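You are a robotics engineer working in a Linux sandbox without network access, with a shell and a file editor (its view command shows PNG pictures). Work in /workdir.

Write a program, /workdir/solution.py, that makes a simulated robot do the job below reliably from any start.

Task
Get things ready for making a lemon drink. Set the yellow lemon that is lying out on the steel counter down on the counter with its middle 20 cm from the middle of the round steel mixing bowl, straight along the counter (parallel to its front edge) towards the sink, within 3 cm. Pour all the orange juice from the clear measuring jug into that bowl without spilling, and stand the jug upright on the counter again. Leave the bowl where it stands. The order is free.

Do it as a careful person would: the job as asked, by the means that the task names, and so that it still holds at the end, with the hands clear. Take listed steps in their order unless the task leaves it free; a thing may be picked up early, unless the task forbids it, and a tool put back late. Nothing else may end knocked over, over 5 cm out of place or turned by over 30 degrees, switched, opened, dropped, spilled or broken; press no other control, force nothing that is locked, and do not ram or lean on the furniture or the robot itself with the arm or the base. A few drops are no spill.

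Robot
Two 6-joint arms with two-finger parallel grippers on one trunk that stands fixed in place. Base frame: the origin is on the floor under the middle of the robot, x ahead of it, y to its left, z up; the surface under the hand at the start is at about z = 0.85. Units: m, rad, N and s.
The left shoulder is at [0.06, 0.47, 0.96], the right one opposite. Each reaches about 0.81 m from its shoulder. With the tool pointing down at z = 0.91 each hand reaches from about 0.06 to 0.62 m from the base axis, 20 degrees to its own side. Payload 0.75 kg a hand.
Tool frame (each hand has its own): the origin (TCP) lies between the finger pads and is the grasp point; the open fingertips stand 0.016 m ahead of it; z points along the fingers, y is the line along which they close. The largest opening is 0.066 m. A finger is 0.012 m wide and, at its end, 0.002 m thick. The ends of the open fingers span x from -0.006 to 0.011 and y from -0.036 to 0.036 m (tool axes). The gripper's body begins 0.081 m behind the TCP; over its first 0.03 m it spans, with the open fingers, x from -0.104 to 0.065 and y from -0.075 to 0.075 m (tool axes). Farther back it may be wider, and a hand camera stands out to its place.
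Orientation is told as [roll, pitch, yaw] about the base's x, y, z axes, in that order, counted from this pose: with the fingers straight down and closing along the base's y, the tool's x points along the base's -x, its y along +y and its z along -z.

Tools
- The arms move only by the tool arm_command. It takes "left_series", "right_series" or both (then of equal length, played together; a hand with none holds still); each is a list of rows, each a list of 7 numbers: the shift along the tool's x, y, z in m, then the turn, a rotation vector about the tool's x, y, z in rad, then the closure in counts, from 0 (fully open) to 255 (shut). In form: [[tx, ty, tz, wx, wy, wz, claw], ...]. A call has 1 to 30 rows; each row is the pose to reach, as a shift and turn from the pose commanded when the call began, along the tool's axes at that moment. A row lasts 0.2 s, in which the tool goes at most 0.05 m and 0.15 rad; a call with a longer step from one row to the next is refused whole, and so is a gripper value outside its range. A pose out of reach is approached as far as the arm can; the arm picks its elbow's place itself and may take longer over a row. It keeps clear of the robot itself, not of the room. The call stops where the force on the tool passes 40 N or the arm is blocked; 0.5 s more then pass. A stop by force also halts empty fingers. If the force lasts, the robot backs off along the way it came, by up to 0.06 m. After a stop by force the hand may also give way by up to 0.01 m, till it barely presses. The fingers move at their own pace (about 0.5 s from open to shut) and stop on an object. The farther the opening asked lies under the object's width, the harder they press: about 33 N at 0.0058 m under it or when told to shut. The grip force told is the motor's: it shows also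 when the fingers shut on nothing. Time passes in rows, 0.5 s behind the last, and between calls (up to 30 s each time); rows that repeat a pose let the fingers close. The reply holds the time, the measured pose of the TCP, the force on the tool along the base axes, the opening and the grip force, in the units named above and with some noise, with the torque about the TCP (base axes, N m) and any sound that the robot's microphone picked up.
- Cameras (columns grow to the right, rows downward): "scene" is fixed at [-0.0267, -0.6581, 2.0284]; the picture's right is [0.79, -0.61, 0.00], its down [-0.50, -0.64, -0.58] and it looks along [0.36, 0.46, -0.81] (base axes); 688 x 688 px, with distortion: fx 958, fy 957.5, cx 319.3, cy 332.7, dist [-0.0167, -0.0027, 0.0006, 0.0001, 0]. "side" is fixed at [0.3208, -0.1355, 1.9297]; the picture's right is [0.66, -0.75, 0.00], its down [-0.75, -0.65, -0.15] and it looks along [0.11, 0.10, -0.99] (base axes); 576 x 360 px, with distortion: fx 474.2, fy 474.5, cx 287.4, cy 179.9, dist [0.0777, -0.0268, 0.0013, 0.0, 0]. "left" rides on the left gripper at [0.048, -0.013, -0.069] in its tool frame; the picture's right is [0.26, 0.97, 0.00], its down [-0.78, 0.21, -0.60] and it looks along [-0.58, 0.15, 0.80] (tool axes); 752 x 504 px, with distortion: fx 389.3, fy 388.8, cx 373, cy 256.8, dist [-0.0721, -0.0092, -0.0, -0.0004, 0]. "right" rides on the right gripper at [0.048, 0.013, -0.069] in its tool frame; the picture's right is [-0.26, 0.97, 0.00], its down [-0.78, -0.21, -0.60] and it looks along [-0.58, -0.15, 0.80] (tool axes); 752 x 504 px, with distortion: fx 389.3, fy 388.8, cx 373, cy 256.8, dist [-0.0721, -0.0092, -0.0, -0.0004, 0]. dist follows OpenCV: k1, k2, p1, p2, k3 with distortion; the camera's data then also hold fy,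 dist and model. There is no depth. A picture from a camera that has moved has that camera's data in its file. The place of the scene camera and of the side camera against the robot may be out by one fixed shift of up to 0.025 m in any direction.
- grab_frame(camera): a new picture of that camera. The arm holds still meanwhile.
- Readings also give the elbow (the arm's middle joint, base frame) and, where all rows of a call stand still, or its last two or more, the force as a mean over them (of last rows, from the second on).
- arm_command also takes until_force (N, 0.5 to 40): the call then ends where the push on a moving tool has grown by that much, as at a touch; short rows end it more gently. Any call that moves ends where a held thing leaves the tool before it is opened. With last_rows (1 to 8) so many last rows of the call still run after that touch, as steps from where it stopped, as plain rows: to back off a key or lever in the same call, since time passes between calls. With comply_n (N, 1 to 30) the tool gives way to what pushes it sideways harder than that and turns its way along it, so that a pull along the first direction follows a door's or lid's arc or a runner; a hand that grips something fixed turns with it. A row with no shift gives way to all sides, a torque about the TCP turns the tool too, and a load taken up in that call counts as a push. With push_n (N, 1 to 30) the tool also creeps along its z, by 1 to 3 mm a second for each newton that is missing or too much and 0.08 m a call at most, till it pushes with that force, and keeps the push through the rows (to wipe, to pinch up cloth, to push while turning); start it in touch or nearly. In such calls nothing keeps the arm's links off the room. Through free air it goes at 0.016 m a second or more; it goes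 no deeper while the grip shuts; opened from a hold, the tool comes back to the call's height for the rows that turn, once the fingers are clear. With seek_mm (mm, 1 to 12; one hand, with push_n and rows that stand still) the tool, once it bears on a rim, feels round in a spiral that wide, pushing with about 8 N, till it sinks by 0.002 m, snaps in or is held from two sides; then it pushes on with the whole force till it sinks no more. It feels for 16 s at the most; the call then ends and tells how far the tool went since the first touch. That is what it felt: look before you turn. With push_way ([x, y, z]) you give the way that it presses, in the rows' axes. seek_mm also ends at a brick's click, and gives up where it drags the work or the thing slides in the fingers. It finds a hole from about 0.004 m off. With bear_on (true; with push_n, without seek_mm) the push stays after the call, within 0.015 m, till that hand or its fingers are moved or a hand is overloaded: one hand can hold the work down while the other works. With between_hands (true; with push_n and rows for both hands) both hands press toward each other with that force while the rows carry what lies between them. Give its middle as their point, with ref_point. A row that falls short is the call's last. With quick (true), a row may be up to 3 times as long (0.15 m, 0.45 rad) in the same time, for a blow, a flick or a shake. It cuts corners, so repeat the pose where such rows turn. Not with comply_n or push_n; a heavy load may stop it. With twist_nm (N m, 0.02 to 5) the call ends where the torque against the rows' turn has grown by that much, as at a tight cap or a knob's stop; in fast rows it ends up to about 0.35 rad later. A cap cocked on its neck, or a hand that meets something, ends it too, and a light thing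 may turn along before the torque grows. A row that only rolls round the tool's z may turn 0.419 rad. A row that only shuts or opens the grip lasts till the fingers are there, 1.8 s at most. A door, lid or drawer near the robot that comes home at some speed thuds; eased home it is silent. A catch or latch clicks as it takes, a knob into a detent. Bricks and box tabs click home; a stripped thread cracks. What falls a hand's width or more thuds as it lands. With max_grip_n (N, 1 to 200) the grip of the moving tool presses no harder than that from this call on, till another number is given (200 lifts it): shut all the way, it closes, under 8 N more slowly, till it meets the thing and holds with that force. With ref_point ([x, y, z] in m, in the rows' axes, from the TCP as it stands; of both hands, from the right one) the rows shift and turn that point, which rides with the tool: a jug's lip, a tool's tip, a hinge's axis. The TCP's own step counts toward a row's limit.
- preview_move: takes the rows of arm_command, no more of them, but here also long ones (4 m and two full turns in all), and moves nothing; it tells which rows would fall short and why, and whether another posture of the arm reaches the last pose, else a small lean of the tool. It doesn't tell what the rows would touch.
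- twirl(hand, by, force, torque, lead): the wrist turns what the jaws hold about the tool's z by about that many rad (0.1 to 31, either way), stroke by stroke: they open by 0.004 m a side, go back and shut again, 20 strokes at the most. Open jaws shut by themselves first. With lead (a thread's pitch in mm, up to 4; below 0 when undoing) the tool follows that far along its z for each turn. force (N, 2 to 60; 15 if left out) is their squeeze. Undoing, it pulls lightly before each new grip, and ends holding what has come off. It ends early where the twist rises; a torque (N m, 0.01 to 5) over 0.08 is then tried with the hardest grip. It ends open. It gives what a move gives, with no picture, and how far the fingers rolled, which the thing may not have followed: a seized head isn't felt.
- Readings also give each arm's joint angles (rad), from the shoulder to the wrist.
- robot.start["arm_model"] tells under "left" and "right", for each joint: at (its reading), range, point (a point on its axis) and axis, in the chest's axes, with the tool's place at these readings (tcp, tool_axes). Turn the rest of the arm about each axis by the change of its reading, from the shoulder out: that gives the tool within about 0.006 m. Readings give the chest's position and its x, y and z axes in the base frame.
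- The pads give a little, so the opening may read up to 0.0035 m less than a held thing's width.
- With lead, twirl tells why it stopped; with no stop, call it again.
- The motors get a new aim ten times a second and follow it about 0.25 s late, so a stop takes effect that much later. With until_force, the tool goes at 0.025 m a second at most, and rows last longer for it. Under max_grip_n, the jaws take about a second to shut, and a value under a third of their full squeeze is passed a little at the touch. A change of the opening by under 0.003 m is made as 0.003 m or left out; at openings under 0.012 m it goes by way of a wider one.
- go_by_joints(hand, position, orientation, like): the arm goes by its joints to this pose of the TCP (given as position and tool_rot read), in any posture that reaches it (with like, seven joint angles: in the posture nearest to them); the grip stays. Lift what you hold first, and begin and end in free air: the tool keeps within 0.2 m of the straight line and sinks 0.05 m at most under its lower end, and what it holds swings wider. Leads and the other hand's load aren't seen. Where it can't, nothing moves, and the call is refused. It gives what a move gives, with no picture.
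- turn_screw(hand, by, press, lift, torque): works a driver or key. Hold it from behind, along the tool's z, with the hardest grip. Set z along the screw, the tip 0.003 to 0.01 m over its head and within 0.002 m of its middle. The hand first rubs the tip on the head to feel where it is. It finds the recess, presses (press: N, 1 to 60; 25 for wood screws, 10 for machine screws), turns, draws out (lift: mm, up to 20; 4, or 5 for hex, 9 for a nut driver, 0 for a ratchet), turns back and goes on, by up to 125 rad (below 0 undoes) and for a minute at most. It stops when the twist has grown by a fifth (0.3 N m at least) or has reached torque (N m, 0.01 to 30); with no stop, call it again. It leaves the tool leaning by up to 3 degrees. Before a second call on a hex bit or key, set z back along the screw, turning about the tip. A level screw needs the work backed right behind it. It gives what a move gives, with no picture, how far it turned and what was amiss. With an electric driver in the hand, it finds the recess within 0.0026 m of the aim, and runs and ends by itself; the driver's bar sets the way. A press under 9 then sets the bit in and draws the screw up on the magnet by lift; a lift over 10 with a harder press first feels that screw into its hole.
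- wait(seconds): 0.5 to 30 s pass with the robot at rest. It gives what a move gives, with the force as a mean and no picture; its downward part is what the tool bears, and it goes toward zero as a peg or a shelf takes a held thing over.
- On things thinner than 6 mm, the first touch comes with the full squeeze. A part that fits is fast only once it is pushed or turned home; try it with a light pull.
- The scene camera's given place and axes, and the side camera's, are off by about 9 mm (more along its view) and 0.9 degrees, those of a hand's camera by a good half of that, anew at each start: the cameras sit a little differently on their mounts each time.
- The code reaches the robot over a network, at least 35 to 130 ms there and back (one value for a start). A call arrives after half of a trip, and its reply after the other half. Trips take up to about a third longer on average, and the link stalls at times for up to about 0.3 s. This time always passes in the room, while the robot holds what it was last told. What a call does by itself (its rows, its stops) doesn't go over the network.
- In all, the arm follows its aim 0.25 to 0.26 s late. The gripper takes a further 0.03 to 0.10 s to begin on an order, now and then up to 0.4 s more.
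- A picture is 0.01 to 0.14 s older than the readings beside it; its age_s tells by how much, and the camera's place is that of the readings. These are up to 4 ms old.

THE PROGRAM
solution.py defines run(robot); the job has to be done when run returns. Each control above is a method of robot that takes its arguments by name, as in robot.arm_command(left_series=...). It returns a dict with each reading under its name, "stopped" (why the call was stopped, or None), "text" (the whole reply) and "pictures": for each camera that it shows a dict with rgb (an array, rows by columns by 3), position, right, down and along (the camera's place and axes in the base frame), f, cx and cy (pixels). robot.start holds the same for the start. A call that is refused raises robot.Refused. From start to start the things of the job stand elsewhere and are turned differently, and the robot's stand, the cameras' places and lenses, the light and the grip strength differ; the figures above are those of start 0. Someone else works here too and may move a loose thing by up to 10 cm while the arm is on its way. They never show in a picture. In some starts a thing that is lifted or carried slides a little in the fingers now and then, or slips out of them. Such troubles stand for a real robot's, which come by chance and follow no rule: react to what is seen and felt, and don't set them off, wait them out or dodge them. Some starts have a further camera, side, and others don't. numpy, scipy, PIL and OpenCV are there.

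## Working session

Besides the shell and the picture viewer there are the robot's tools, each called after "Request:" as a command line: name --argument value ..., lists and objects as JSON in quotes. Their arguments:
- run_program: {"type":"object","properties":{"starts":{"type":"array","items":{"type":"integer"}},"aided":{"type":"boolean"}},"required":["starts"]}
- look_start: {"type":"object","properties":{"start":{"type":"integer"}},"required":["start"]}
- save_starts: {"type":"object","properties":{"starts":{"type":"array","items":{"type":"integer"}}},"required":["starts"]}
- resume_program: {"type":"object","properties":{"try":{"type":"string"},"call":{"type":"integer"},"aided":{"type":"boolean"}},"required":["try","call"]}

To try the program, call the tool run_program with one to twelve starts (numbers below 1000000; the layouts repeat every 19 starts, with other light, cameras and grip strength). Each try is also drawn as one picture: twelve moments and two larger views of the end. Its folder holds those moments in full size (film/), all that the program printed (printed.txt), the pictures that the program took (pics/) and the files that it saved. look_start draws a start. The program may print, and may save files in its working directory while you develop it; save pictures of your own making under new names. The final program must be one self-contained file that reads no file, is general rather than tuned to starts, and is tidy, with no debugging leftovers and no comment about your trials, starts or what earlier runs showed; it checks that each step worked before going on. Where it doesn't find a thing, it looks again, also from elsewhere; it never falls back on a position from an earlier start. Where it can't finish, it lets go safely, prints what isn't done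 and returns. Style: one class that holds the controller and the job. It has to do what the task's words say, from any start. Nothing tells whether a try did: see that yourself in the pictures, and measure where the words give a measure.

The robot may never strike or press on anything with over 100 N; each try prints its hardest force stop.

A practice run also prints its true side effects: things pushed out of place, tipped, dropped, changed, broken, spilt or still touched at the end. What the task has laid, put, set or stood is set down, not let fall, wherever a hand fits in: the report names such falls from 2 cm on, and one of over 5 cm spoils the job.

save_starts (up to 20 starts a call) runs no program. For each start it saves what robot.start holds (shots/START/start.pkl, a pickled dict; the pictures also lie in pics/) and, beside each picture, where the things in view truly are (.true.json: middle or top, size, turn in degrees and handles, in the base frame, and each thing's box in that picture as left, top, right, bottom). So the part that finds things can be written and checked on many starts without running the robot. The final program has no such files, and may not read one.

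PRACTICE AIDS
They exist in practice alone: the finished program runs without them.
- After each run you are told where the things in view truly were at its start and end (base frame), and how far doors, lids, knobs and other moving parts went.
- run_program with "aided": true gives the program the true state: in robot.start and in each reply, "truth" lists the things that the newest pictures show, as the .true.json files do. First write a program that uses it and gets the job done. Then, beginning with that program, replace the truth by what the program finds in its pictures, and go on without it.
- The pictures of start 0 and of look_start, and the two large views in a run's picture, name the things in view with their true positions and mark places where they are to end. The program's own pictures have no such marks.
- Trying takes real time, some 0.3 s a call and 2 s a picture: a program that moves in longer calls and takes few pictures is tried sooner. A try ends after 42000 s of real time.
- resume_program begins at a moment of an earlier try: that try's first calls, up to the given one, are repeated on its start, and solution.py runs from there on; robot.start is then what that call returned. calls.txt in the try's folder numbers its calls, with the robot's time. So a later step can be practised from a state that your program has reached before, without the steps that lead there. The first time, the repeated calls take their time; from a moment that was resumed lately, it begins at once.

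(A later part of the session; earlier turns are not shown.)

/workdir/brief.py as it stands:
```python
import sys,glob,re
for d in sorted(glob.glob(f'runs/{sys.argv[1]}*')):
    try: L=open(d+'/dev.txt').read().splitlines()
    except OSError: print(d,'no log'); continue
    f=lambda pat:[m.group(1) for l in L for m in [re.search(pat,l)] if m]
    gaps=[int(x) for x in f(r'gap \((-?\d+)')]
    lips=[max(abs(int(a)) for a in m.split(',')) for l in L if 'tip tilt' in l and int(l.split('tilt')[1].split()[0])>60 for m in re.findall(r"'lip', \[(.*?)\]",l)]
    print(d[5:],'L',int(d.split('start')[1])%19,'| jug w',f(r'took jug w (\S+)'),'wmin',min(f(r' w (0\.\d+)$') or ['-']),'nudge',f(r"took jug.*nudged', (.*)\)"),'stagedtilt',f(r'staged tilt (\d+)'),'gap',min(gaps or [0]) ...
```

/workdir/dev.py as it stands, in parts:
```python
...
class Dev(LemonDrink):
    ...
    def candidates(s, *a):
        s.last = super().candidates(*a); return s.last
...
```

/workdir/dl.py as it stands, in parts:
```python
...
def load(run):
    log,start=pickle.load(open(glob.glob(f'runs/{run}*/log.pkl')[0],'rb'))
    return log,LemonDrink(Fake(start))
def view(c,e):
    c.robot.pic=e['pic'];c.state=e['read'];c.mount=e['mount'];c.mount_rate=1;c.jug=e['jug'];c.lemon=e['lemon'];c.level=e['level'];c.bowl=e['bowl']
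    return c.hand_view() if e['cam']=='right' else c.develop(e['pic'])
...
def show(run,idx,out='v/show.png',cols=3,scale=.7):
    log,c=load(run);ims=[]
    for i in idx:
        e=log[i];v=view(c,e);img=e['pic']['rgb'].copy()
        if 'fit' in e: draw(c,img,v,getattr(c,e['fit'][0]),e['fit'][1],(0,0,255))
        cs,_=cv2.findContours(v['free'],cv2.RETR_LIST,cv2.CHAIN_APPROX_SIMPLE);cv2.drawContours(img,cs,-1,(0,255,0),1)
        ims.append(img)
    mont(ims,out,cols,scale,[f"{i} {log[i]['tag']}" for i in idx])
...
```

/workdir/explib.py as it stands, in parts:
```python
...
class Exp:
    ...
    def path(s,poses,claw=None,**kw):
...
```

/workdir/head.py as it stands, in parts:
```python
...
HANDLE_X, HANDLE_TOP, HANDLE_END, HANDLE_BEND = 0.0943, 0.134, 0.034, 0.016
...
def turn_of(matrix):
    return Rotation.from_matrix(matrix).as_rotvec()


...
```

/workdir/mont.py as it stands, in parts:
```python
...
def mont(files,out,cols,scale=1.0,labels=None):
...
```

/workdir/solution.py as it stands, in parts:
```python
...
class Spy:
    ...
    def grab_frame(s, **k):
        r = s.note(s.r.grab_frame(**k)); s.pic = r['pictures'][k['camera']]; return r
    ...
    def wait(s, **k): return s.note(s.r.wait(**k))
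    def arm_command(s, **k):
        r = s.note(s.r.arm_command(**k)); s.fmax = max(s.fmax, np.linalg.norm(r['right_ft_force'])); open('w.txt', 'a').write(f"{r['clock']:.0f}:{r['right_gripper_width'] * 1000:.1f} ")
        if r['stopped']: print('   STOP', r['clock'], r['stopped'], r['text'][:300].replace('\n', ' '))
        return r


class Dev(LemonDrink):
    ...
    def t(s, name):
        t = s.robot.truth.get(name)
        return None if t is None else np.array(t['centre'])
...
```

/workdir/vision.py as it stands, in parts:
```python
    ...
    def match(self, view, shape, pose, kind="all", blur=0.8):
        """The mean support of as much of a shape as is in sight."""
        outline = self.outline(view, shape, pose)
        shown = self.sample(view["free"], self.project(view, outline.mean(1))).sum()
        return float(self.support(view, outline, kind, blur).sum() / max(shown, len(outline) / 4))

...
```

View /workdir/v/m.png

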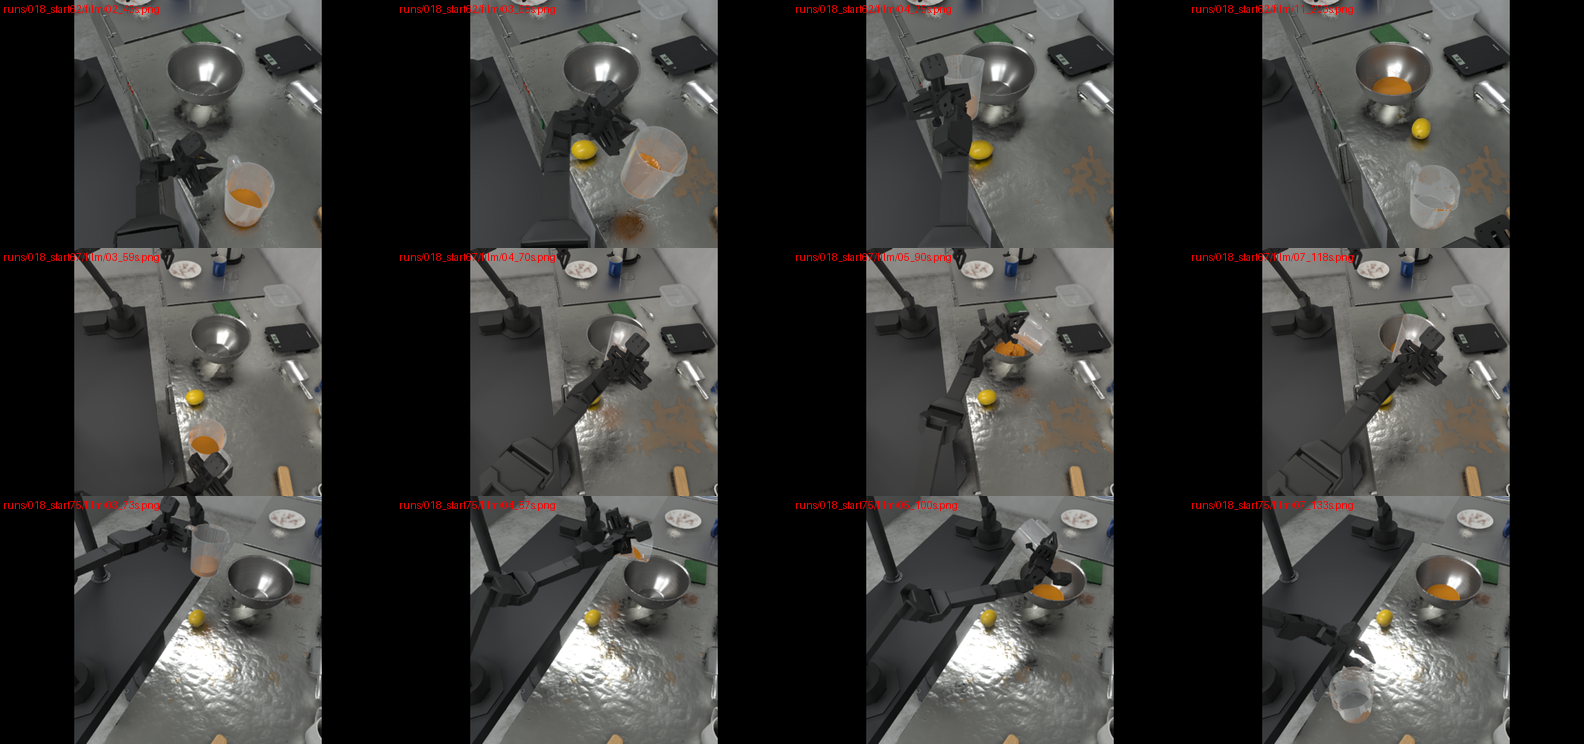

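```bash
cd /workdir && python3 brief.py 01[2-7] | cut -c1-200; cat t14.py; cat xa.py x2.py; python3 - <<'EOF'
from dl import *
ims=[];lab=[]
for r in ('018_start62','018_start67','018_start75','018_start74'):
    log,c=load(r)
    for e in log:
        if e['tag'] in('pre','shut','inhand','inhand2','down') and e['read']['right_gripper_width']<.03:
            ims.append(e['pic']['rgb'][0:400,150:620]);lab.append(r[-2:]+' '+e['tag'])
mont(ims,'v/show.png',5,.8,lab)
EOF
```

```text
runs/012_start29 no log
runs/012_start32 no log
runs/012_start33 no log
runs/012_start38 no log
runs/013_start33 no log
runs/014_start33 no log
runs/014_start51 no log
runs/014_start52 no log
015_start39 L 1 | jug w ['0.008'] wmin 0.0042 nudge ['[1, 1, 1], 1'] stagedtilt ['9'] gap 39 lip 95 downtilt ['13'] | rates 0.33 0.27 | lem ['[2, 0, 1]'] ['[2, -4]'] ['FAILED pour_juice', 'FAILED pour
015_start40 L 2 | jug w ['0.0087'] wmin 0.0084 nudge ['[1, -1, 0], -1'] stagedtilt ['6'] gap 26 lip 19 downtilt ['1'] | rates 0.29 0.4 | lem ['[0, 0, 0]'] ['[5, -4]'] [] ['fmax 32 cpu 33']
015_start42 L 4 | jug w ['0.0095'] wmin 0.0088 nudge ['[2, -3, 1], -1'] stagedtilt ['10'] gap 6 lip 25 downtilt ['1'] | rates 0.30 0.26 | lem ['[1, 0, 1]'] ['[7, 1]'] [] ['fmax 32 cpu 32']
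015_start44 L 6 | jug w ['0.0088'] wmin 0.0086 nudge ['[2, 1, 1], 0'] stagedtilt ['4'] gap 33 lip 53 downtilt ['2'] | rates 0.26 0.28 | lem ['[1, 0, 1]'] ['[7, 5]'] [] ['fmax 34 cpu 34']
015_start46 L 8 | jug w ['0.0095'] wmin 0.0091 nudge ['[0, 5, 1], 0'] stagedtilt ['1'] gap 40 lip 36 downtilt ['0'] | rates 0.43 0.42 | lem ['[1, 0, 1]'] ['[1, -5]'] [] ['fmax 31 cpu 32']
015_start49 L 11 | jug w ['0.0092'] wmin 0.0088 nudge ['[-1, 0, 1], 0'] stagedtilt ['7'] gap 31 lip 26 downtilt ['1'] | rates 0.41 0.36 | lem ['[-2, -1, 1]'] ['[0, -4]'] [] ['fmax 32 cpu 32']
015_start53 L 15 | jug w ['0.0087'] wmin 0.0084 nudge ['[1, 2, 1], 0'] stagedtilt ['9'] gap 42 lip 63 downtilt ['2'] | rates 0.34 0.27 | lem ['[1, 1, 0]'] ['[-7, 7]'] [] ['fmax 28 cpu 32']
015_start55 L 17 | jug w ['0.0097'] wmin 0.0082 nudge ['[4, -5, 1], 5'] stagedtilt ['4'] gap 33 lip 19 downtilt ['4'] | rates 0.23 0.33 | lem ['[3, 0, 1]'] ['[2, 3]'] [] ['fmax 36 cpu 32']
015_start56 L 18 | jug w ['0.0086'] wmin 0.0057 nudge ['[2, 0, 1], 0'] stagedtilt ['4'] gap 30 lip 43 downtilt ['9'] | rates 0.30 0.28 | lem ['[-2, 0, 1]'] ['[0, 6]'] [] ['fmax 33 cpu 32']
015_start57 L 0 | jug w ['0.009'] wmin 0.0087 nudge ['[0, 0, 0], 0'] stagedtilt ['3'] gap 37 lip 17 downtilt ['1'] | rates 0.28 0.31 | lem ['[0, 0, 0]'] ['[4, 5]'] [] ['fmax 36 cpu 33']
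016_start39 L 1 | jug w ['0.0091'] wmin 0.0061 nudge ['[1, 1, 1], 0'] stagedtilt ['12'] gap 48 lip 39 downtilt ['4'] | rates 0.33 - | lem [] [] [] []
016_start56 L 18 | jug w ['0.0099'] wmin 0.0091 nudge ['[12, -3, 1], -4'] stagedtilt ['7'] gap 36 lip 43 downtilt ['6'] | rates 0.27 - | lem [] [] [] []
017_start39 L 1 | jug w ['0.008'] wmin 0.0076 nudge ['[7, 0, 0], 0'] stagedtilt ['12'] gap 56 lip 42 downtilt ['5'] | rates 0.32 - | lem [] [] [] []
017_start56 L 18 | jug w [] wmin - nudge [] stagedtilt [] gap 0 lip 0 downtilt [] | rates 0.34 - | lem [] [] ['FAILED pour_juice'] []
from dl import *
for run in sys.argv[1:]:
    log,c=load(run);out=[]
    shuts=[i for i,e in enumerate(log) if e['tag']=='shut' and .005<e['read']['right_gripper_width']<.02]
    if not shuts: continue
    i0=shuts[-1];rel=None
    print(run,'mount',mm(log[i0]['mount']-c.given_mount))
    for i in range(i0-1,len(log)):
        e=log[i]
        if e['tag']=='free': break
        if e['cam']!='right': continue
        v=view(c,e);left,_,right=np.linalg.svd(v['axes'].T@c.camera_axes);A=left@right;P=v['tool']
        if rel is None:
            f=log[i-1]['fit'][1];v0=view(c,log[i-1]);v=view(c,e);pose=f
        else: pose=(P+A@rel[0],A@rel[1])
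        if e['tag'] in('inhand2','down'): c.level=0
        elif e['tag']=='inhand': c.level=0
        pose,r=c.track(v,c.filled_jug_shape,pose,.012,.03)
        rel=(A.T@(pose[0]-P),A.T@pose[1])
        if e['tag']=='pre': r0=rel[1]
        print('  ',e['tag'].ljust(8),'w',e['read']['right_gripper_width'],'rate',round(r,2),'handle in tool',mm(rel[0]+rel[1]@HANDLE_GRIP),'rot',np.degrees(turn_of(rel[1]@r0.T)).round(1))
DEPTH = 0.011

GRIP_DEPTH = DEPTH
def run(robot):
    d = Dev(Spy(robot))
    try:
        d.glance(robot.start['pictures']); d.find_bowl(); d.attempt(d.pour_juice)
        d.opening = 0.0; d.play([d.aim] * 4); print('shut on nothing', d.state['right_gripper_width'])
    finally: pickle.dump((d.log, dict(robot.start)), open('log.pkl', 'wb'))
```

View /workdir/v/show.png

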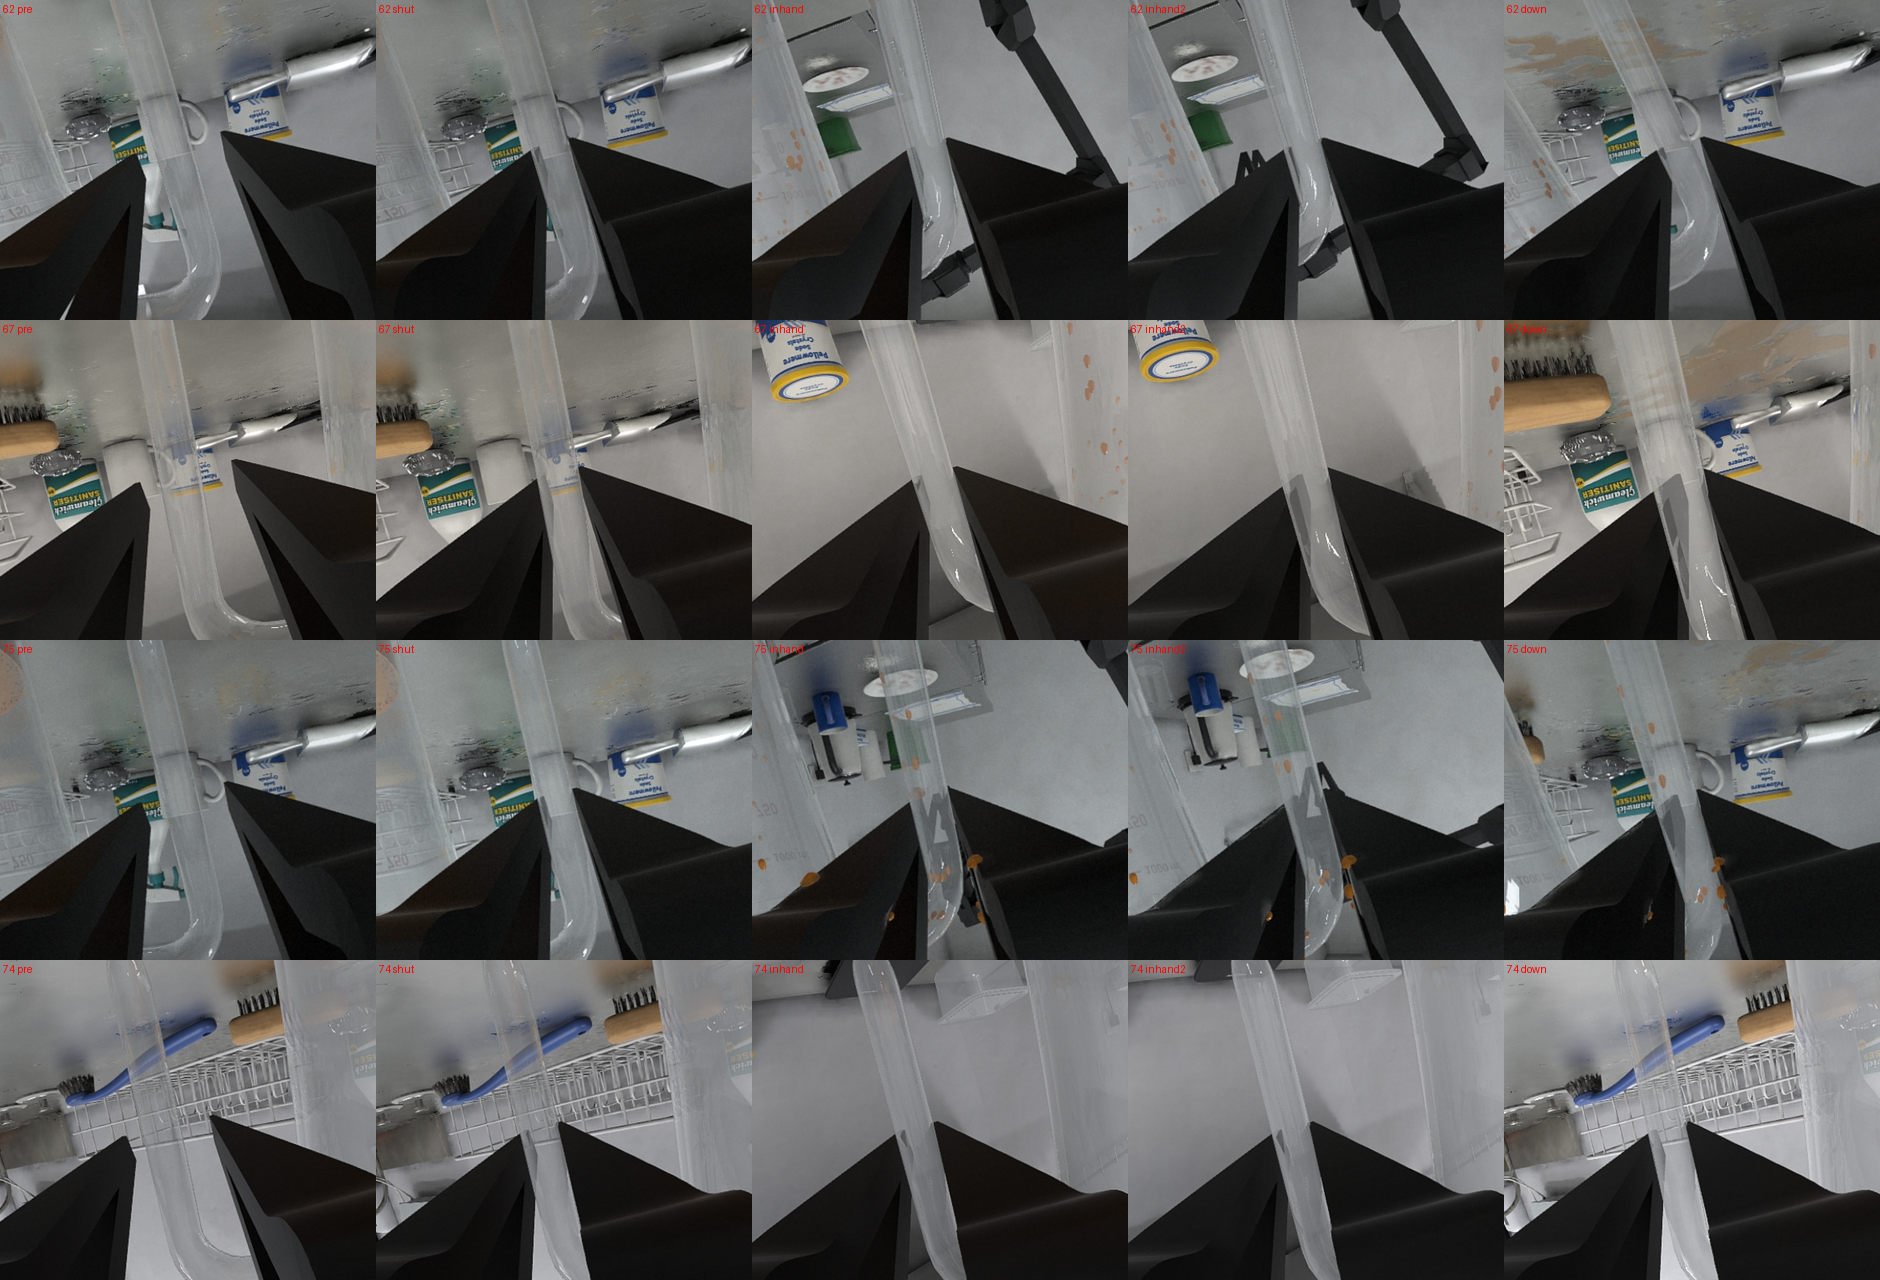

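```bash
cd /workdir && cat > t25.py <<'EOF'
from dl import *
import os
for run in sorted(glob.glob(f'runs/{sys.argv[1]}*')):
    if not os.path.exists(run+'/log.pkl'): continue
    log,c=load(run[5:])
    shuts=[i for i,e in enumerate(log) if e['tag']=='shut' and .005<e['read']['right_gripper_width']<.02]
    if not shuts: continue
    i0=shuts[-1];rel=None;out=[]
    for i in range(i0,len(log)):
        e=log[i]
        if e['tag']=='free': break
        if e['cam']!='right': continue
        v=view(c,e);left,_,right=np.linalg.svd(v['axes'].T@c.camera_axes);A=left@right;P=v['tool']
        if rel is None: pose=log[i-2]['fit'][1]
        else: pose=(P+A@rel[0],A@rel[1]);c.level=0
        pose=max(c.candidates(v,c.filled_jug_shape,pose,[.012,.02,.016],.06,8),key=lambda f:f[1])[0]
        rel=(A.T@(pose[0]-P),A.T@pose[1])
        if e['tag']=='shut': r0=rel[1]
        out.append(f"{e['tag']} w{e['read']['right_gripper_width']*1000:.1f} r{c.match(v,c.filled_jug_shape,pose):.2f} tcp-in-jug {np.round(1000*(-rel[1].T@rel[0]-[HANDLE_X,0,0])).astype(int).tolist()} rot {np.degrees(turn_of(rel[1]@r0.T)).round().astype(int).tolist()}")
    print(run[5:],'F',log[i0]['read']['right_grasp_force'],' | '.join(out),flush=True)
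EOF
(OMP_NUM_THREADS=1 python3 t25.py 018 > a.txt 2>&1 &) ; OMP_NUM_THREADS=1 python3 t25.py '01[4-7]' > b.txt 2>&1; cat a.txt b.txt; grep -h "staged" runs/01[5-8]*/dev.txt | cut -c1-100
```

```text
018_start58 F 33.2 shut w8.9 r0.28 tcp-in-jug [-1, -2, 99] rot [0, 0, 0] | inhand w8.9 r0.32 tcp-in-jug [1, 1, 91] rot [-7, -7, 4] | inhand2 w8.5 r0.35 tcp-in-jug [2, 13, 92] rot [3, -3, 4] | down w8.5 r0.22 tcp-in-jug [1, 7, 78] rot [5, -4, 6]
018_start60 F 32.5 shut w9.6 r0.28 tcp-in-jug [1, 2, 98] rot [0, 0, 0] | inhand w9.4 r0.33 tcp-in-jug [0, -8, 92] rot [3, 2, 0] | inhand2 w9.1 r0.32 tcp-in-jug [0, -8, 90] rot [1, 6, 0] | down w9.4 r0.33 tcp-in-jug [0, -7, 90] rot [-6, 4, -3]
018_start62 F 30.2 shut w9.5 r0.30 tcp-in-jug [-1, 16, 89] rot [0, 0, 0] | inhand w9.5 r0.44 tcp-in-jug [1, 29, 101] rot [-3, -1, 1] | inhand2 w9.2 r0.44 tcp-in-jug [0, 30, 103] rot [-2, 4, 0] | down w11.8 r0.23 tcp-in-jug [-2, 28, 99] rot [8, 7, -6]
018_start67 F 33.2 shut w9.4 r0.29 tcp-in-jug [-1, -2, 96] rot [0, 0, 0] | inhand w9.1 r0.19 tcp-in-jug [-5, -7, 97] rot [-2, 2, -2] | inhand2 w6.2 r0.26 tcp-in-jug [-3, -20, 95] rot [1, 8, -3] | down w5.3 r0.25 tcp-in-jug [-4, -9, 87] rot [5, 15, -1]
018_start70 F 21.4 shut w10.6 r0.28 tcp-in-jug [-1, -5, 97] rot [0, 0, 0] | inhand w9.6 r0.28 tcp-in-jug [-4, -22, 94] rot [3, 3, -1] | inhand2 w9.2 r0.25 tcp-in-jug [-5, -26, 92] rot [1, 6, 0] | down w9.9 r0.29 tcp-in-jug [-2, -10, 92] rot [-2, 5, -3]
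018_start71 F 32.9 shut w9.5 r0.36 tcp-in-jug [1, 6, 90] rot [0, 0, 0] | inhand w9.4 r0.44 tcp-in-jug [1, 5, 94] rot [-2, -6, 4] | inhand2 w9.2 r0.42 tcp-in-jug [2, 7, 92] rot [0, -5, 3] | down w9.2 r0.33 tcp-in-jug [-1, -3, 98] rot [2, -5, -2]
018_start73 F 32.7 shut w9.5 r0.34 tcp-in-jug [1, 9, 92] rot [0, 0, 0] | inhand w9.5 r0.37 tcp-in-jug [1, 15, 91] rot [2, -6, 1] | inhand2 w9.0 r0.37 tcp-in-jug [0, 14, 90] rot [4, -5, -1] | down w9.2 r0.44 tcp-in-jug [0, 6, 94] rot [0, -3, -5]
018_start74 F 32.8 shut w9.4 r0.24 tcp-in-jug [1, 2, 100] rot [0, 0, 0] | inhand w9.4 r0.37 tcp-in-jug [1, 0, 102] rot [-2, -1, -3] | inhand2 w9.1 r0.39 tcp-in-jug [1, 1, 99] rot [0, 0, -1] | down w9.4 r0.31 tcp-in-jug [1, 2, 100] rot [-1, 0, 0]
018_start75 F 32.8 shut w9.4 r0.41 tcp-in-jug [0, 3, 96] rot [0, 0, 0] | inhand w8.7 r0.33 tcp-in-jug [1, 3, 90] rot [-4, 6, 0] | inhand2 w7.8 r0.26 tcp-in-jug [1, -2, 80] rot [-2, 5, -1] | down w5.6 r0.26 tcp-in-jug [0, -9, 86] rot [-2, 7, -3]
014_start33 F 33.9 shut w6.6 r0.39 tcp-in-jug [3, 0, 96] rot [0, 0, 0] | inhand w6.3 r0.43 tcp-in-jug [1, -6, 101] rot [1, 1, 1] | inhand2 w5.6 r0.39 tcp-in-jug [2, -5, 102] rot [2, 6, 1] | down w5.3 r0.24 tcp-in-jug [3, -3, 100] rot [4, 9, 2]
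014_start51 F 33.0 shut w9.7 r0.26 tcp-in-jug [0, -3, 95] rot [0, 0, 0] | inhand w9.3 r0.37 tcp-in-jug [0, -4, 96] rot [-1, -4, -5] | inhand2 w9.2 r0.43 tcp-in-jug [0, -6, 94] rot [-1, -1, -4] | down w9.3 r0.33 tcp-in-jug [-1, -6, 94] rot [-2, 0, -2]
014_start52 F 30.1 shut w8.4 r0.38 tcp-in-jug [0, -4, 94] rot [0, 0, 0] | inhand w8.4 r0.37 tcp-in-jug [2, -1, 94] rot [0, -6, 5] | inhand2 w8.1 r0.39 tcp-in-jug [1, -1, 92] rot [2, -5, 4] | down w8.1 r0.33 tcp-in-jug [1, 2, 88] rot [2, 3, 2]
015_start39 F 33.3 shut w8.0 r0.38 tcp-in-jug [0, -2, 94] rot [0, 0, 0] | inhand w6.1 r0.39 tcp-in-jug [0, -8, 86] rot [0, -6, -1] | down w3.8 r0.22 tcp-in-jug [-3, -20, 84] rot [2, -5, -6]
015_start40 F 33.0 shut w8.7 r0.38 tcp-in-jug [1, 4, 94] rot [0, 0, 0] | inhand w8.7 r0.39 tcp-in-jug [2, 1, 95] rot [-3, -5, 4] | inhand2 w8.4 r0.40 tcp-in-jug [1, -1, 93] rot [0, -7, 2] | down w8.4 r0.40 tcp-in-jug [0, -2, 94] rot [2, -5, -1]
015_start42 F 20.0 shut w9.5 r0.35 tcp-in-jug [1, 7, 90] rot [0, 0, 0] | inhand w9.5 r0.37 tcp-in-jug [2, 5, 89] rot [-5, -10, 5] | inhand2 w8.8 r0.41 tcp-in-jug [1, 3, 94] rot [-1, -8, 3] | down w9.2 r0.31 tcp-in-jug [-1, -2, 97] rot [-1, -8, -4]
015_start44 F 33.3 shut w8.8 r0.30 tcp-in-jug [1, 6, 90] rot [0, 0, 0] | inhand w9.1 r0.39 tcp-in-jug [0, 17, 93] rot [2, -7, 4] | inhand2 w8.6 r0.41 tcp-in-jug [1, 13, 91] rot [2, -7, -1] | down w8.6 r0.31 tcp-in-jug [-1, 9, 94] rot [6, -8, -1]
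015_start46 F 33.5 shut w9.5 r0.30 tcp-in-jug [-2, -10, 90] rot [0, 0, 0] | inhand w9.5 r0.44 tcp-in-jug [-4, -14, 87] rot [-2, 2, -3] | inhand2 w9.1 r0.41 tcp-in-jug [-3, -15, 83] rot [1, 9, 0] | down w9.1 r0.39 tcp-in-jug [-4, -15, 82] rot [-3, 8, -2]
015_start49 F 32.5 shut w9.2 r0.29 tcp-in-jug [-2, -5, 98] rot [0, 0, 0] | inhand w9.2 r0.26 tcp-in-jug [0, -4, 105] rot [-2, -5, -8] | inhand2 w8.8 r0.29 tcp-in-jug [-6, -20, 92] rot [-5, 1, -4] | down w8.8 r0.33 tcp-in-jug [-5, -16, 91] rot [-6, 6, -1]
015_start53 F 32.7 shut w8.7 r0.40 tcp-in-jug [0, 5, 93] rot [0, 0, 0] | inhand w9.0 r0.36 tcp-in-jug [1, 9, 89] rot [-6, -5, 6] | inhand2 w8.4 r0.39 tcp-in-jug [1, 3, 91] rot [-5, -4, 1] | down w8.4 r0.41 tcp-in-jug [0, 3, 92] rot [-2, -3, -3]
015_start55 F 33.2 shut w9.7 r0.15 tcp-in-jug [1, 5, 99] rot [0, 0, 0] | inhand w9.2 r0.26 tcp-in-jug [1, 2, 97] rot [3, -4, -1] | inhand2 w8.0 r0.25 tcp-in-jug [-4, -11, 93] rot [3, -7, 0] | down w7.8 r0.14 tcp-in-jug [-1, -9, 86] rot [3, -5, 1]
015_start56 F 32.7 shut w8.6 r0.32 tcp-in-jug [1, 3, 92] rot [0, 0, 0] | inhand w8.6 r0.34 tcp-in-jug [2, 8, 96] rot [1, -5, 0] | inhand2 w5.7 r0.24 tcp-in-jug [2, 13, 88] rot [4, 0, 3] | down w6.0 r0.29 tcp-in-jug [2, 15, 83] rot [4, 5, 2]
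015_start57 F 33.2 shut w9.0 r0.28 tcp-in-jug [-2, -10, 83] rot [0, 0, 0] | inhand w9.2 r0.31 tcp-in-jug [-3, -23, 91] rot [3, -5, -1] | inhand2 w8.7 r0.29 tcp-in-jug [-3, -22, 88] rot [4, -2, 0] | down w8.7 r0.34 tcp-in-jug [-1, -13, 90] rot [4, 0, 2]
016_start39 F 32.9 shut w9.1 r0.37 tcp-in-jug [0, 4, 97] rot [0, 0, 0] | inhand w8.4 r0.40 tcp-in-jug [1, 10, 101] rot [5, -8, 5] | inhand2 w6.1 r0.37 tcp-in-jug [2, 4, 95] rot [3, 0, 2] | down w5.7 r0.27 tcp-in-jug [1, -5, 97] rot [2, 1, 0]
016_start56 F 33.1 shut w9.9 r0.31 tcp-in-jug [-2, 7, 99] rot [0, 0, 0] | inhand w9.6 r0.42 tcp-in-jug [-1, 14, 98] rot [-1, -4, 1] | inhand2 w9.1 r0.31 tcp-in-jug [1, 11, 105] rot [-2, 4, -1] | down w9.4 r0.28 tcp-in-jug [0, 9, 106] rot [-1, -2, -4]
017_start39 F 32.7 shut w8.0 r0.34 tcp-in-jug [-1, -4, 90] rot [0, 0, 0] | inhand w8.0 r0.31 tcp-in-jug [2, 5, 88] rot [0, -4, 8] | inhand2 w6.1 r0.36 tcp-in-jug [1, -4, 88] rot [-3, -4, 4] | down w4.6 r0.22 tcp-in-jug [0, -16, 87] rot [-1, -7, -3]
[50]    staged tilt 9 read 1 centre true-read [5, -17, -10] gap (59, 'lipz', 150, 'lip', [-91, -142]
[48]    staged tilt 6 read 1 centre true-read [1, 4, -7] gap (26, 'lipz', 162, 'lip', [-97, -107]) t
[53]    staged tilt 10 read 0 centre true-read [6, -6, -16] gap (6, 'lipz', 145, 'lip', [-75, -105])
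[54]    staged tilt 4 read 2 centre true-read [-8, 9, -13] gap (55, 'lipz', 162, 'lip', [-117, -120]
[58]    staged tilt 1 read 0 centre true-read [7, -2, 8] gap (40, 'lipz', 184, 'lip', [-45, -126]) t
[55]    staged tilt 7 read 1 centre true-read [3, 3, -10] gap (31, 'lipz', 167, 'lip', [-61, -118]) 
[52]    staged tilt 9 read 1 centre true-read [-3, 6, -14] gap (59, 'lipz', 150, 'lip', [-118, -116]
[53]    staged tilt 4 read 0 centre true-read [7, 3, -2] gap (33, 'lipz', 174, 'lip', [-75, -116]) t
[48]    staged tilt 4 read 1 centre true-read [-8, 5, -4] gap (49, 'lipz', 171, 'lip', [-104, -125])
[54]    staged tilt 3 read 0 centre true-read [11, 0, -4] gap (39, 'lipz', 170, 'lip', [-67, -135]) 
[48]    staged tilt 12 read 1 centre true-read [1, -16, -12] gap (72, 'lipz', 174, 'lip', [-91, -140
[47]    staged tilt 7 read 1 centre true-read [-10, 11, 3] gap (63, 'lipz', 195, 'lip', [-103, -117]
[44]    staged tilt 12 read 1 centre true-read [2, -5, -10] gap (66, 'lipz', 174, 'lip', [-90, -130]
[75]    staged tilt 13 read 1 centre true-read [1, -7, -11] gap (73, 'lipz', 172, 'lip', [-95, -132]
[65]    staged tilt 7 read 2 centre true-read [6, -5, -11] gap (67, 'lipz', 196, 'lip', [-74, -149])
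[75]    staged tilt 11 read 0 centre true-read [-3, -1, -19] gap (80, 'lipz', 168, 'lip', [-107, -14
[70]    staged tilt 14 read 0 centre true-read [-6, 5, -10] gap (58, 'lipz', 172, 'lip', [-83, -127]
[128]    staged tilt 8 read 2 centre true-read [3, -7, -9] gap (62, 'lipz', 199, 'lip', [-64, -130])
[208]    staged tilt 12 read 0 centre true-read [8, -11, -12] gap (41, 'lipz', 177, 'lip', [-81, -10
[76]    staged tilt 6 read 0 centre true-read [-1, -1, -9] gap (70, 'lipz', 186, 'lip', [-111, -124]
[68]    staged tilt 2 read 1 centre true-read [5, -1, 6] gap (67, 'lipz', 211, 'lip', [-75, -122]) t
[73]    staged tilt 6 read 1 centre true-read [-12, 3, -7] gap (62, 'lipz', 189, 'lip', [-106, -126]
```

```bash
cd /workdir && python3 - <<'EOF'
from dl import *
import os
ims=[];lab=[]
for r in sorted(glob.glob('runs/01[458]*')):
    log,c=load(r[5:])
    ih=[i for i,e in enumerate(log) if e['tag']=='inhand']
    if not ih: continue
    i=ih[0]
    for e in (log[i-2],log[i]):
        ims.append(e['pic']['rgb'][0:440,100:660]);lab.append(r[5:]+' '+e['tag'])
mont(ims,'v/show.png',8,.43,lab)
EOF
```

```text
(no output)
```

View /workdir/v/show.png

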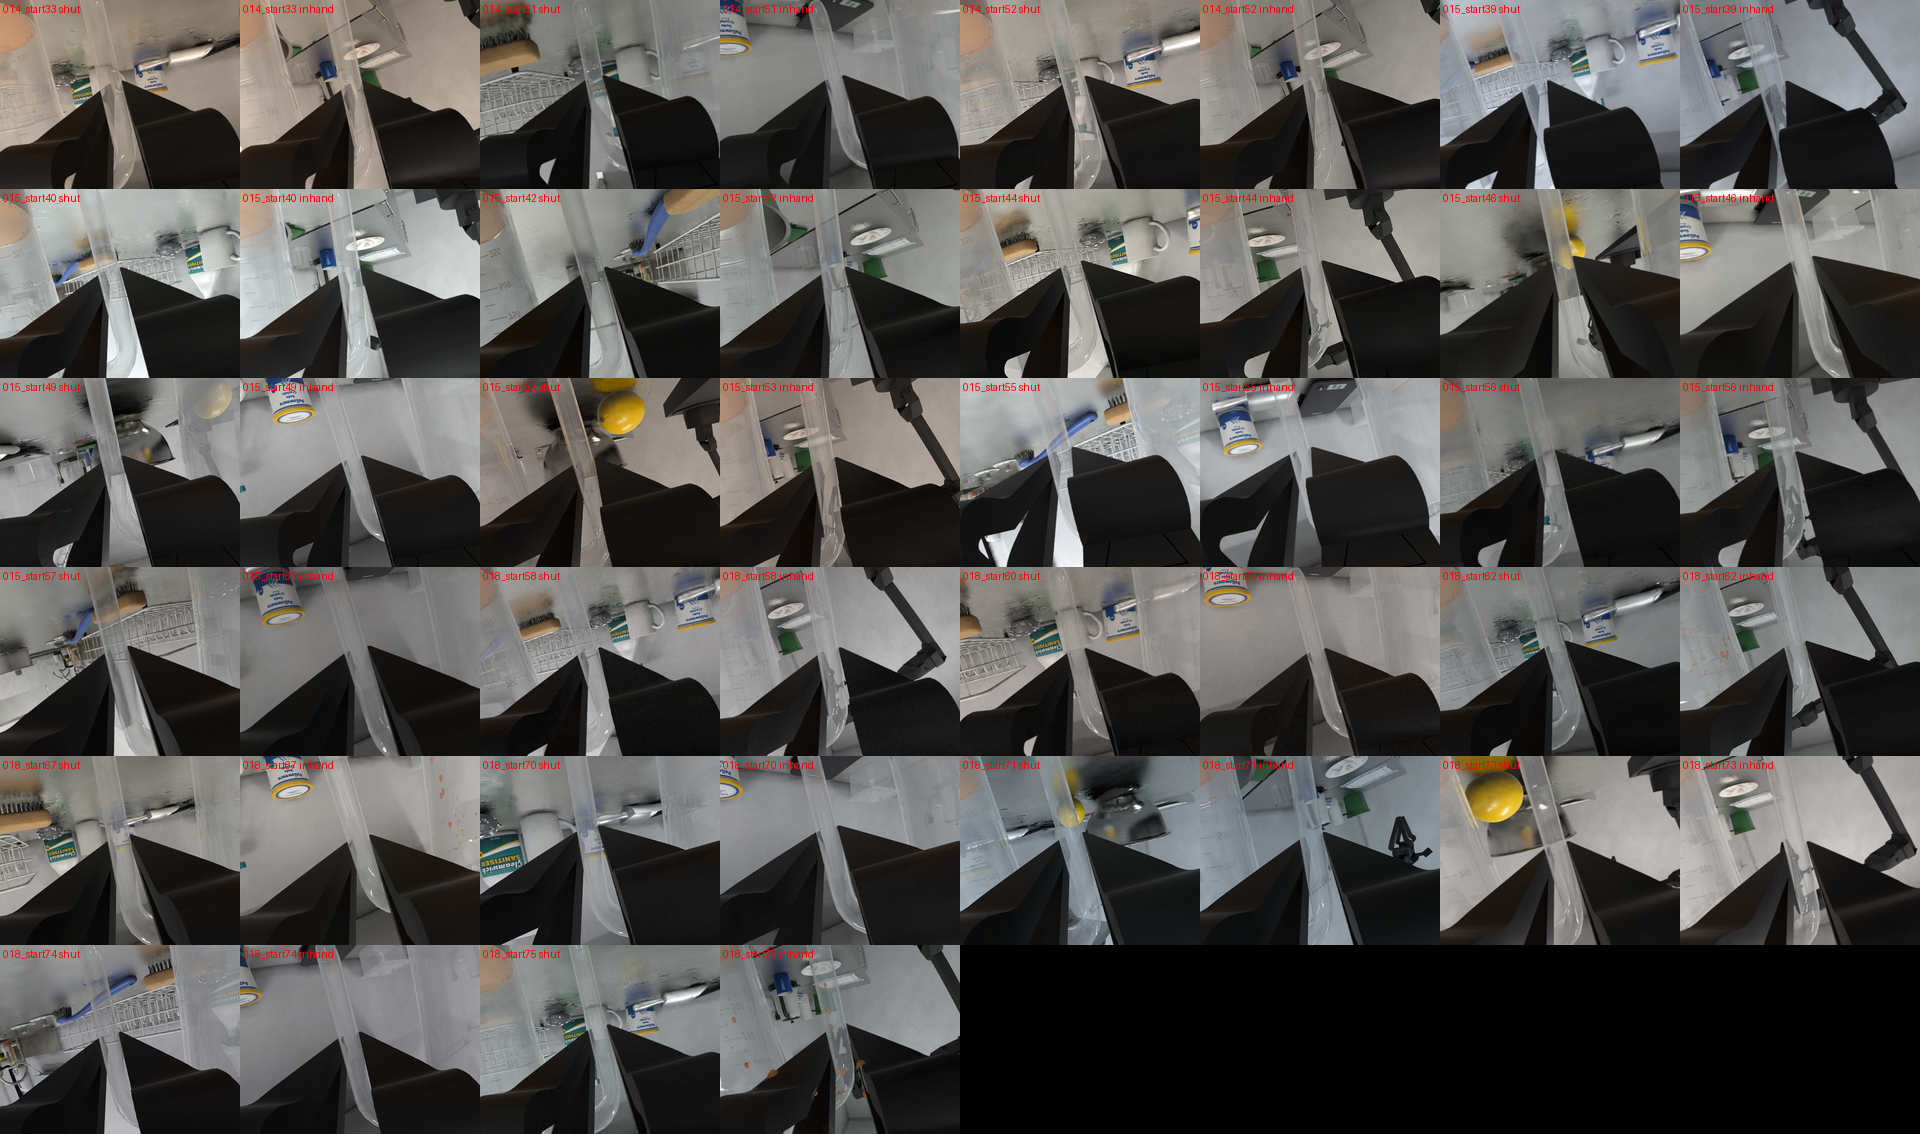

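```bash
cd /workdir && for s in 62 67 75; do sed -n 18,32p runs/018_start$s/calls.txt | tr '\n' ';'; echo; done; for s in 58 60 70 71 73 74; do cat runs/018_start$s/w.txt | tr ' ' '\n' | awk -F: '$2<13' | tr '\n' ' '; echo; done
cat > x3.py <<'EOF'
import numpy as np, pickle
from scipy.spatial.transform import Rotation
def run(robot):
    s = robot.start
    A = Rotation.from_euler('xyz', s['right_tool_rot']).as_matrix() @ np.diag([-1., 1, -1])
    up = A.T @ [0, 0, 1.]; pics = []
    def rep(r):
        g = robot.grab_frame(camera='right'); pics.append(g['pictures']['right']['rgb'])
        j = [t for t in g['truth'] if 'jug' in t['name']]
        print(round(r['clock'], 1), r['right_position'], r['right_gripper_width'], r['right_grasp_force'], r['right_ft_force'], j and (j[0]['centre'], j[0]['tilt'], j[0]['yaw'], np.round(np.array(j[0]['centre']) - r['right_position'], 3).tolist()), r['text'][r['text'].find('sound'):][:60] if 'sound' in r['text'] else '')
    rep(s)
    for i in range(12):
        rep(robot.arm_command(right_series=[[*(up * .014).tolist(), 0, 0, 0, 255]]))
    for i in range(3): rep(robot.wait(seconds=3))
    pickle.dump(pics, open('p.pkl', 'wb'))
EOF
cp x3.py solution.py
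```

```text
18 54.8 s arm_command;19 54.9 s grab_frame;20 61.9 s arm_command;21 62.7 s arm_command;22 62.8 s grab_frame;23 64.2 s arm_command;24 64.3 s grab_frame;25 67.6 s arm_command;26 68.6 s arm_command;27 72.4 s arm_command;28 75.0 s arm_command;29 75.1 s grab_frame;30 75.3 s grab_frame;31 77.2 s grab_frame;32 77.3 s grab_frame;
18 58.8 s arm_command;19 59.0 s grab_frame;20 60.4 s arm_command;21 60.5 s grab_frame;22 63.8 s arm_command;23 64.8 s arm_command;24 68.7 s arm_command;25 69.7 s arm_command;26 69.8 s grab_frame;27 70.0 s grab_frame;28 71.6 s grab_frame;29 71.8 s grab_frame;30 74.0 s arm_command;31 76.4 s arm_command;32 78.6 s arm_command;
18 53.1 s arm_command;19 53.1 s grab_frame;20 61.0 s arm_command;21 61.0 s grab_frame;22 62.4 s arm_command;23 62.5 s grab_frame;24 65.7 s arm_command;25 66.5 s arm_command;26 70.3 s arm_command;27 73.2 s arm_command;28 73.3 s grab_frame;29 73.4 s grab_frame;30 75.4 s grab_frame;31 75.5 s grab_frame;32 77.8 s arm_command;
64:8.9 67:9.2 68:9.2 72:8.9 75:8.9 79:9.2 82:8.9 84:8.9 86:8.9 88:8.9 90:8.9 93:8.5 95:8.5 97:8.5 99:8.5 101:8.5 107:8.5 108:8.5 109:8.5 109:8.5 110:8.5 111:8.5 113:8.5 115:8.5 117:8.5 118:8.5 120:8.5 126:8.5 130:8.5 133:8.5 136:8.9 136:8.5 
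58:9.6 61:9.4 62:9.4 65:9.4 68:9.4 70:9.4 73:9.4 75:9.4 77:9.4 79:9.4 82:9.4 84:9.1 86:9.1 88:9.1 90:9.1 93:9.1 98:9.1 99:9.1 100:9.1 100:9.1 103:9.1 105:9.1 106:9.1 108:9.1 110:9.1 117:9.1 120:9.1 122:9.4 123:9.4 
69:4.0 70:4.0 71:4.0 73:4.0 74:4.0 76:4.0 77:4.0 120:10.6 124:9.6 125:9.6 128:9.6 131:9.6 133:9.6 135:9.6 138:9.6 140:9.6 142:9.6 144:9.6 147:9.6 149:9.6 151:9.6 154:9.6 156:9.6 161:9.6 162:9.6 163:9.6 165:9.6 167:9.6 169:9.6 171:9.2 172:9.2 178:9.2 179:9.2 182:9.2 185:10.2 186:9.9 
125:3.6 126:3.6 127:3.6 130:3.6 131:3.6 134:3.8 134:3.6 194:9.5 197:9.4 198:9.4 202:9.4 206:9.4 208:9.4 212:9.4 215:9.4 217:9.4 220:9.4 222:9.2 224:9.0 227:9.2 229:9.2 231:9.2 234:9.2 236:9.2 241:9.2 242:9.2 243:9.2 244:9.2 246:9.2 248:9.2 250:9.2 252:9.2 254:9.2 260:9.2 264:9.2 266:9.2 269:9.2 272:9.2 272:9.2 
67:9.5 70:9.5 72:9.5 75:9.5 76:9.5 81:9.5 83:9.5 85:9.5 88:9.5 90:9.5 92:9.5 94:9.2 96:9.0 99:9.0 101:9.0 103:9.0 109:9.0 110:9.0 112:9.0 114:9.0 115:9.0 117:9.0 119:9.0 125:9.0 128:9.0 131:9.0 134:9.2 134:9.2 
58:9.4 61:9.4 62:9.4 66:9.4 68:9.4 72:9.4 75:9.4 77:9.4 80:9.4 82:9.4 84:9.4 86:9.4 89:9.1 91:9.1 93:9.1 96:9.1 101:9.1 102:9.1 103:9.1 105:9.1 107:9.1 108:9.1 110:9.1 112:9.1 118:9.1 120:9.1 123:9.1 126:9.1 127:9.4 
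```

Request:
resume_program --try "018_start62" --call 23 --aided true

```text
start 62: the program ran to its end; ended at 86 s after 31 calls; force stops 0; side effects: milk jug is still touched; picture: runs/019_start62/film.png
truly, at the start (base frame, m): lemon middle [0.318, 0.014, 0.878], turned 171.0 degrees; steel counter top top [0.625, -0.28, 0.85], turned -90.0 degrees; printed measuring jug middle [0.38, -0.196, 0.922], turned 86.0 degrees; steel mixing bowl middle [0.473, 0.23, 0.912], turned -90.0 degrees; nail brush middle [0.56, -0.35, 0.867], turned -102.0 degrees; dish brush middle [0.57, -0.54, 0.87], turned -86.0 degrees; scouring pad middle [0.6, 0.52, 0.855]
truly, at the end (base frame, m): lemon middle [0.318, 0.014, 0.878], turned 171.0 degrees; steel counter top top [0.625, -0.28, 0.85], turned -90.0 degrees; printed measuring jug middle [0.387, -0.185, 1.058], turned 92.0 degrees; steel mixing bowl middle [0.473, 0.23, 0.912], turned -90.0 degrees; nail brush middle [0.56, -0.35, 0.867], turned -102.0 degrees; scouring pad middle [0.6, 0.52, 0.855]
64.2 [0.385, -0.1128, 0.9491] 0.0095 30.0 [-6.2, -11.2, 1.5] ([0.38, -0.195, 0.923], 0, 86.0, [-0.005, -0.082, -0.026]) 
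65.1 [0.3848, -0.1125, 0.949] 0.0095 30.1 [0.4, -3.0, -7.1] ([0.38, -0.195, 0.922], 0, 86.0, [-0.005, -0.082, -0.027]) 
66.0 [0.3841, -0.1128, 0.9559] 0.0095 29.8 [0.7, -1.8, -11.7] ([0.38, -0.194, 0.925], 3, 87.0, [-0.004, -0.081, -0.031]) 
66.9 [0.3841, -0.1124, 0.97] 0.0095 30.2 [-0.2, -1.5, -13.5] ([0.384, -0.193, 0.937], 5, 89.0, [-0.0, -0.081, -0.033]) 
67.8 [0.3845, -0.112, 0.9844] 0.0095 30.5 [1.1, -1.2, -12.3] ([0.385, -0.193, 0.951], 5, 89.0, [0.001, -0.081, -0.033]) 
68.7 [0.3847, -0.1109, 0.9966] 0.0095 30.1 [2.1, -2.2, -13.4] ([0.385, -0.192, 0.963], 5, 89.0, [0.0, -0.081, -0.034]) 
69.6 [0.3848, -0.1109, 1.0117] 0.015 6.3 [1.5, -2.2, -12.8] ([0.374, -0.172, 0.948], 29, 81.0, [-0.011, -0.061, -0.064]) 
70.5 [0.384, -0.1095, 1.0249] 0.0097 30.3 [1.3, -1.0, -12.9] ([0.385, -0.189, 0.983], 8, 92.0, [0.001, -0.08, -0.042]) 
71.4 [0.3843, -0.1082, 1.0397] 0.0097 29.8 [1.3, -1.4, -12.2] ([0.386, -0.188, 0.998], 8, 92.0, [0.002, -0.08, -0.042]) 
72.3 [0.3842, -0.1083, 1.0531] 0.0097 30.3 [0.5, -1.0, -13.3] ([0.386, -0.188, 1.012], 8, 92.0, [0.002, -0.08, -0.041]) 
73.2 [0.3846, -0.1071, 1.0677] 0.0097 30.1 [0.4, -1.2, -12.5] ([0.386, -0.187, 1.026], 8, 92.0, [0.001, -0.08, -0.042]) 
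74.1 [0.3845, -0.1063, 1.0816] 0.0097 29.9 [-0.6, 0.2, -12.5] ([0.387, -0.186, 1.04], 8, 92.0, [0.003, -0.08, -0.042]) 
75.0 [0.3847, -0.1063, 1.0952] 0.0097 30.3 [0.8, 0.1, -11.9] ([0.387, -0.186, 1.053], 8, 92.0, [0.002, -0.08, -0.042]) 
78.7 [0.3846, -0.106, 1.0974] 0.0097 29.4 [0.9, 2.4, -10.3] ([0.387, -0.185, 1.055], 8, 92.0, [0.002, -0.079, -0.042]) 
82.3 [0.3847, -0.1061, 1.0988] 0.0097 30.0 [2.6, 2.8, -8.7] ([0.387, -0.185, 1.056], 8, 92.0, [0.002, -0.079, -0.043]) 
86.0 [0.3847, -0.1062, 1.1] 0.0097 30.2 [2.4, 5.0, -8.5] ([0.387, -0.185, 1.058], 8, 92.0, [0.002, -0.079, -0.042])
```

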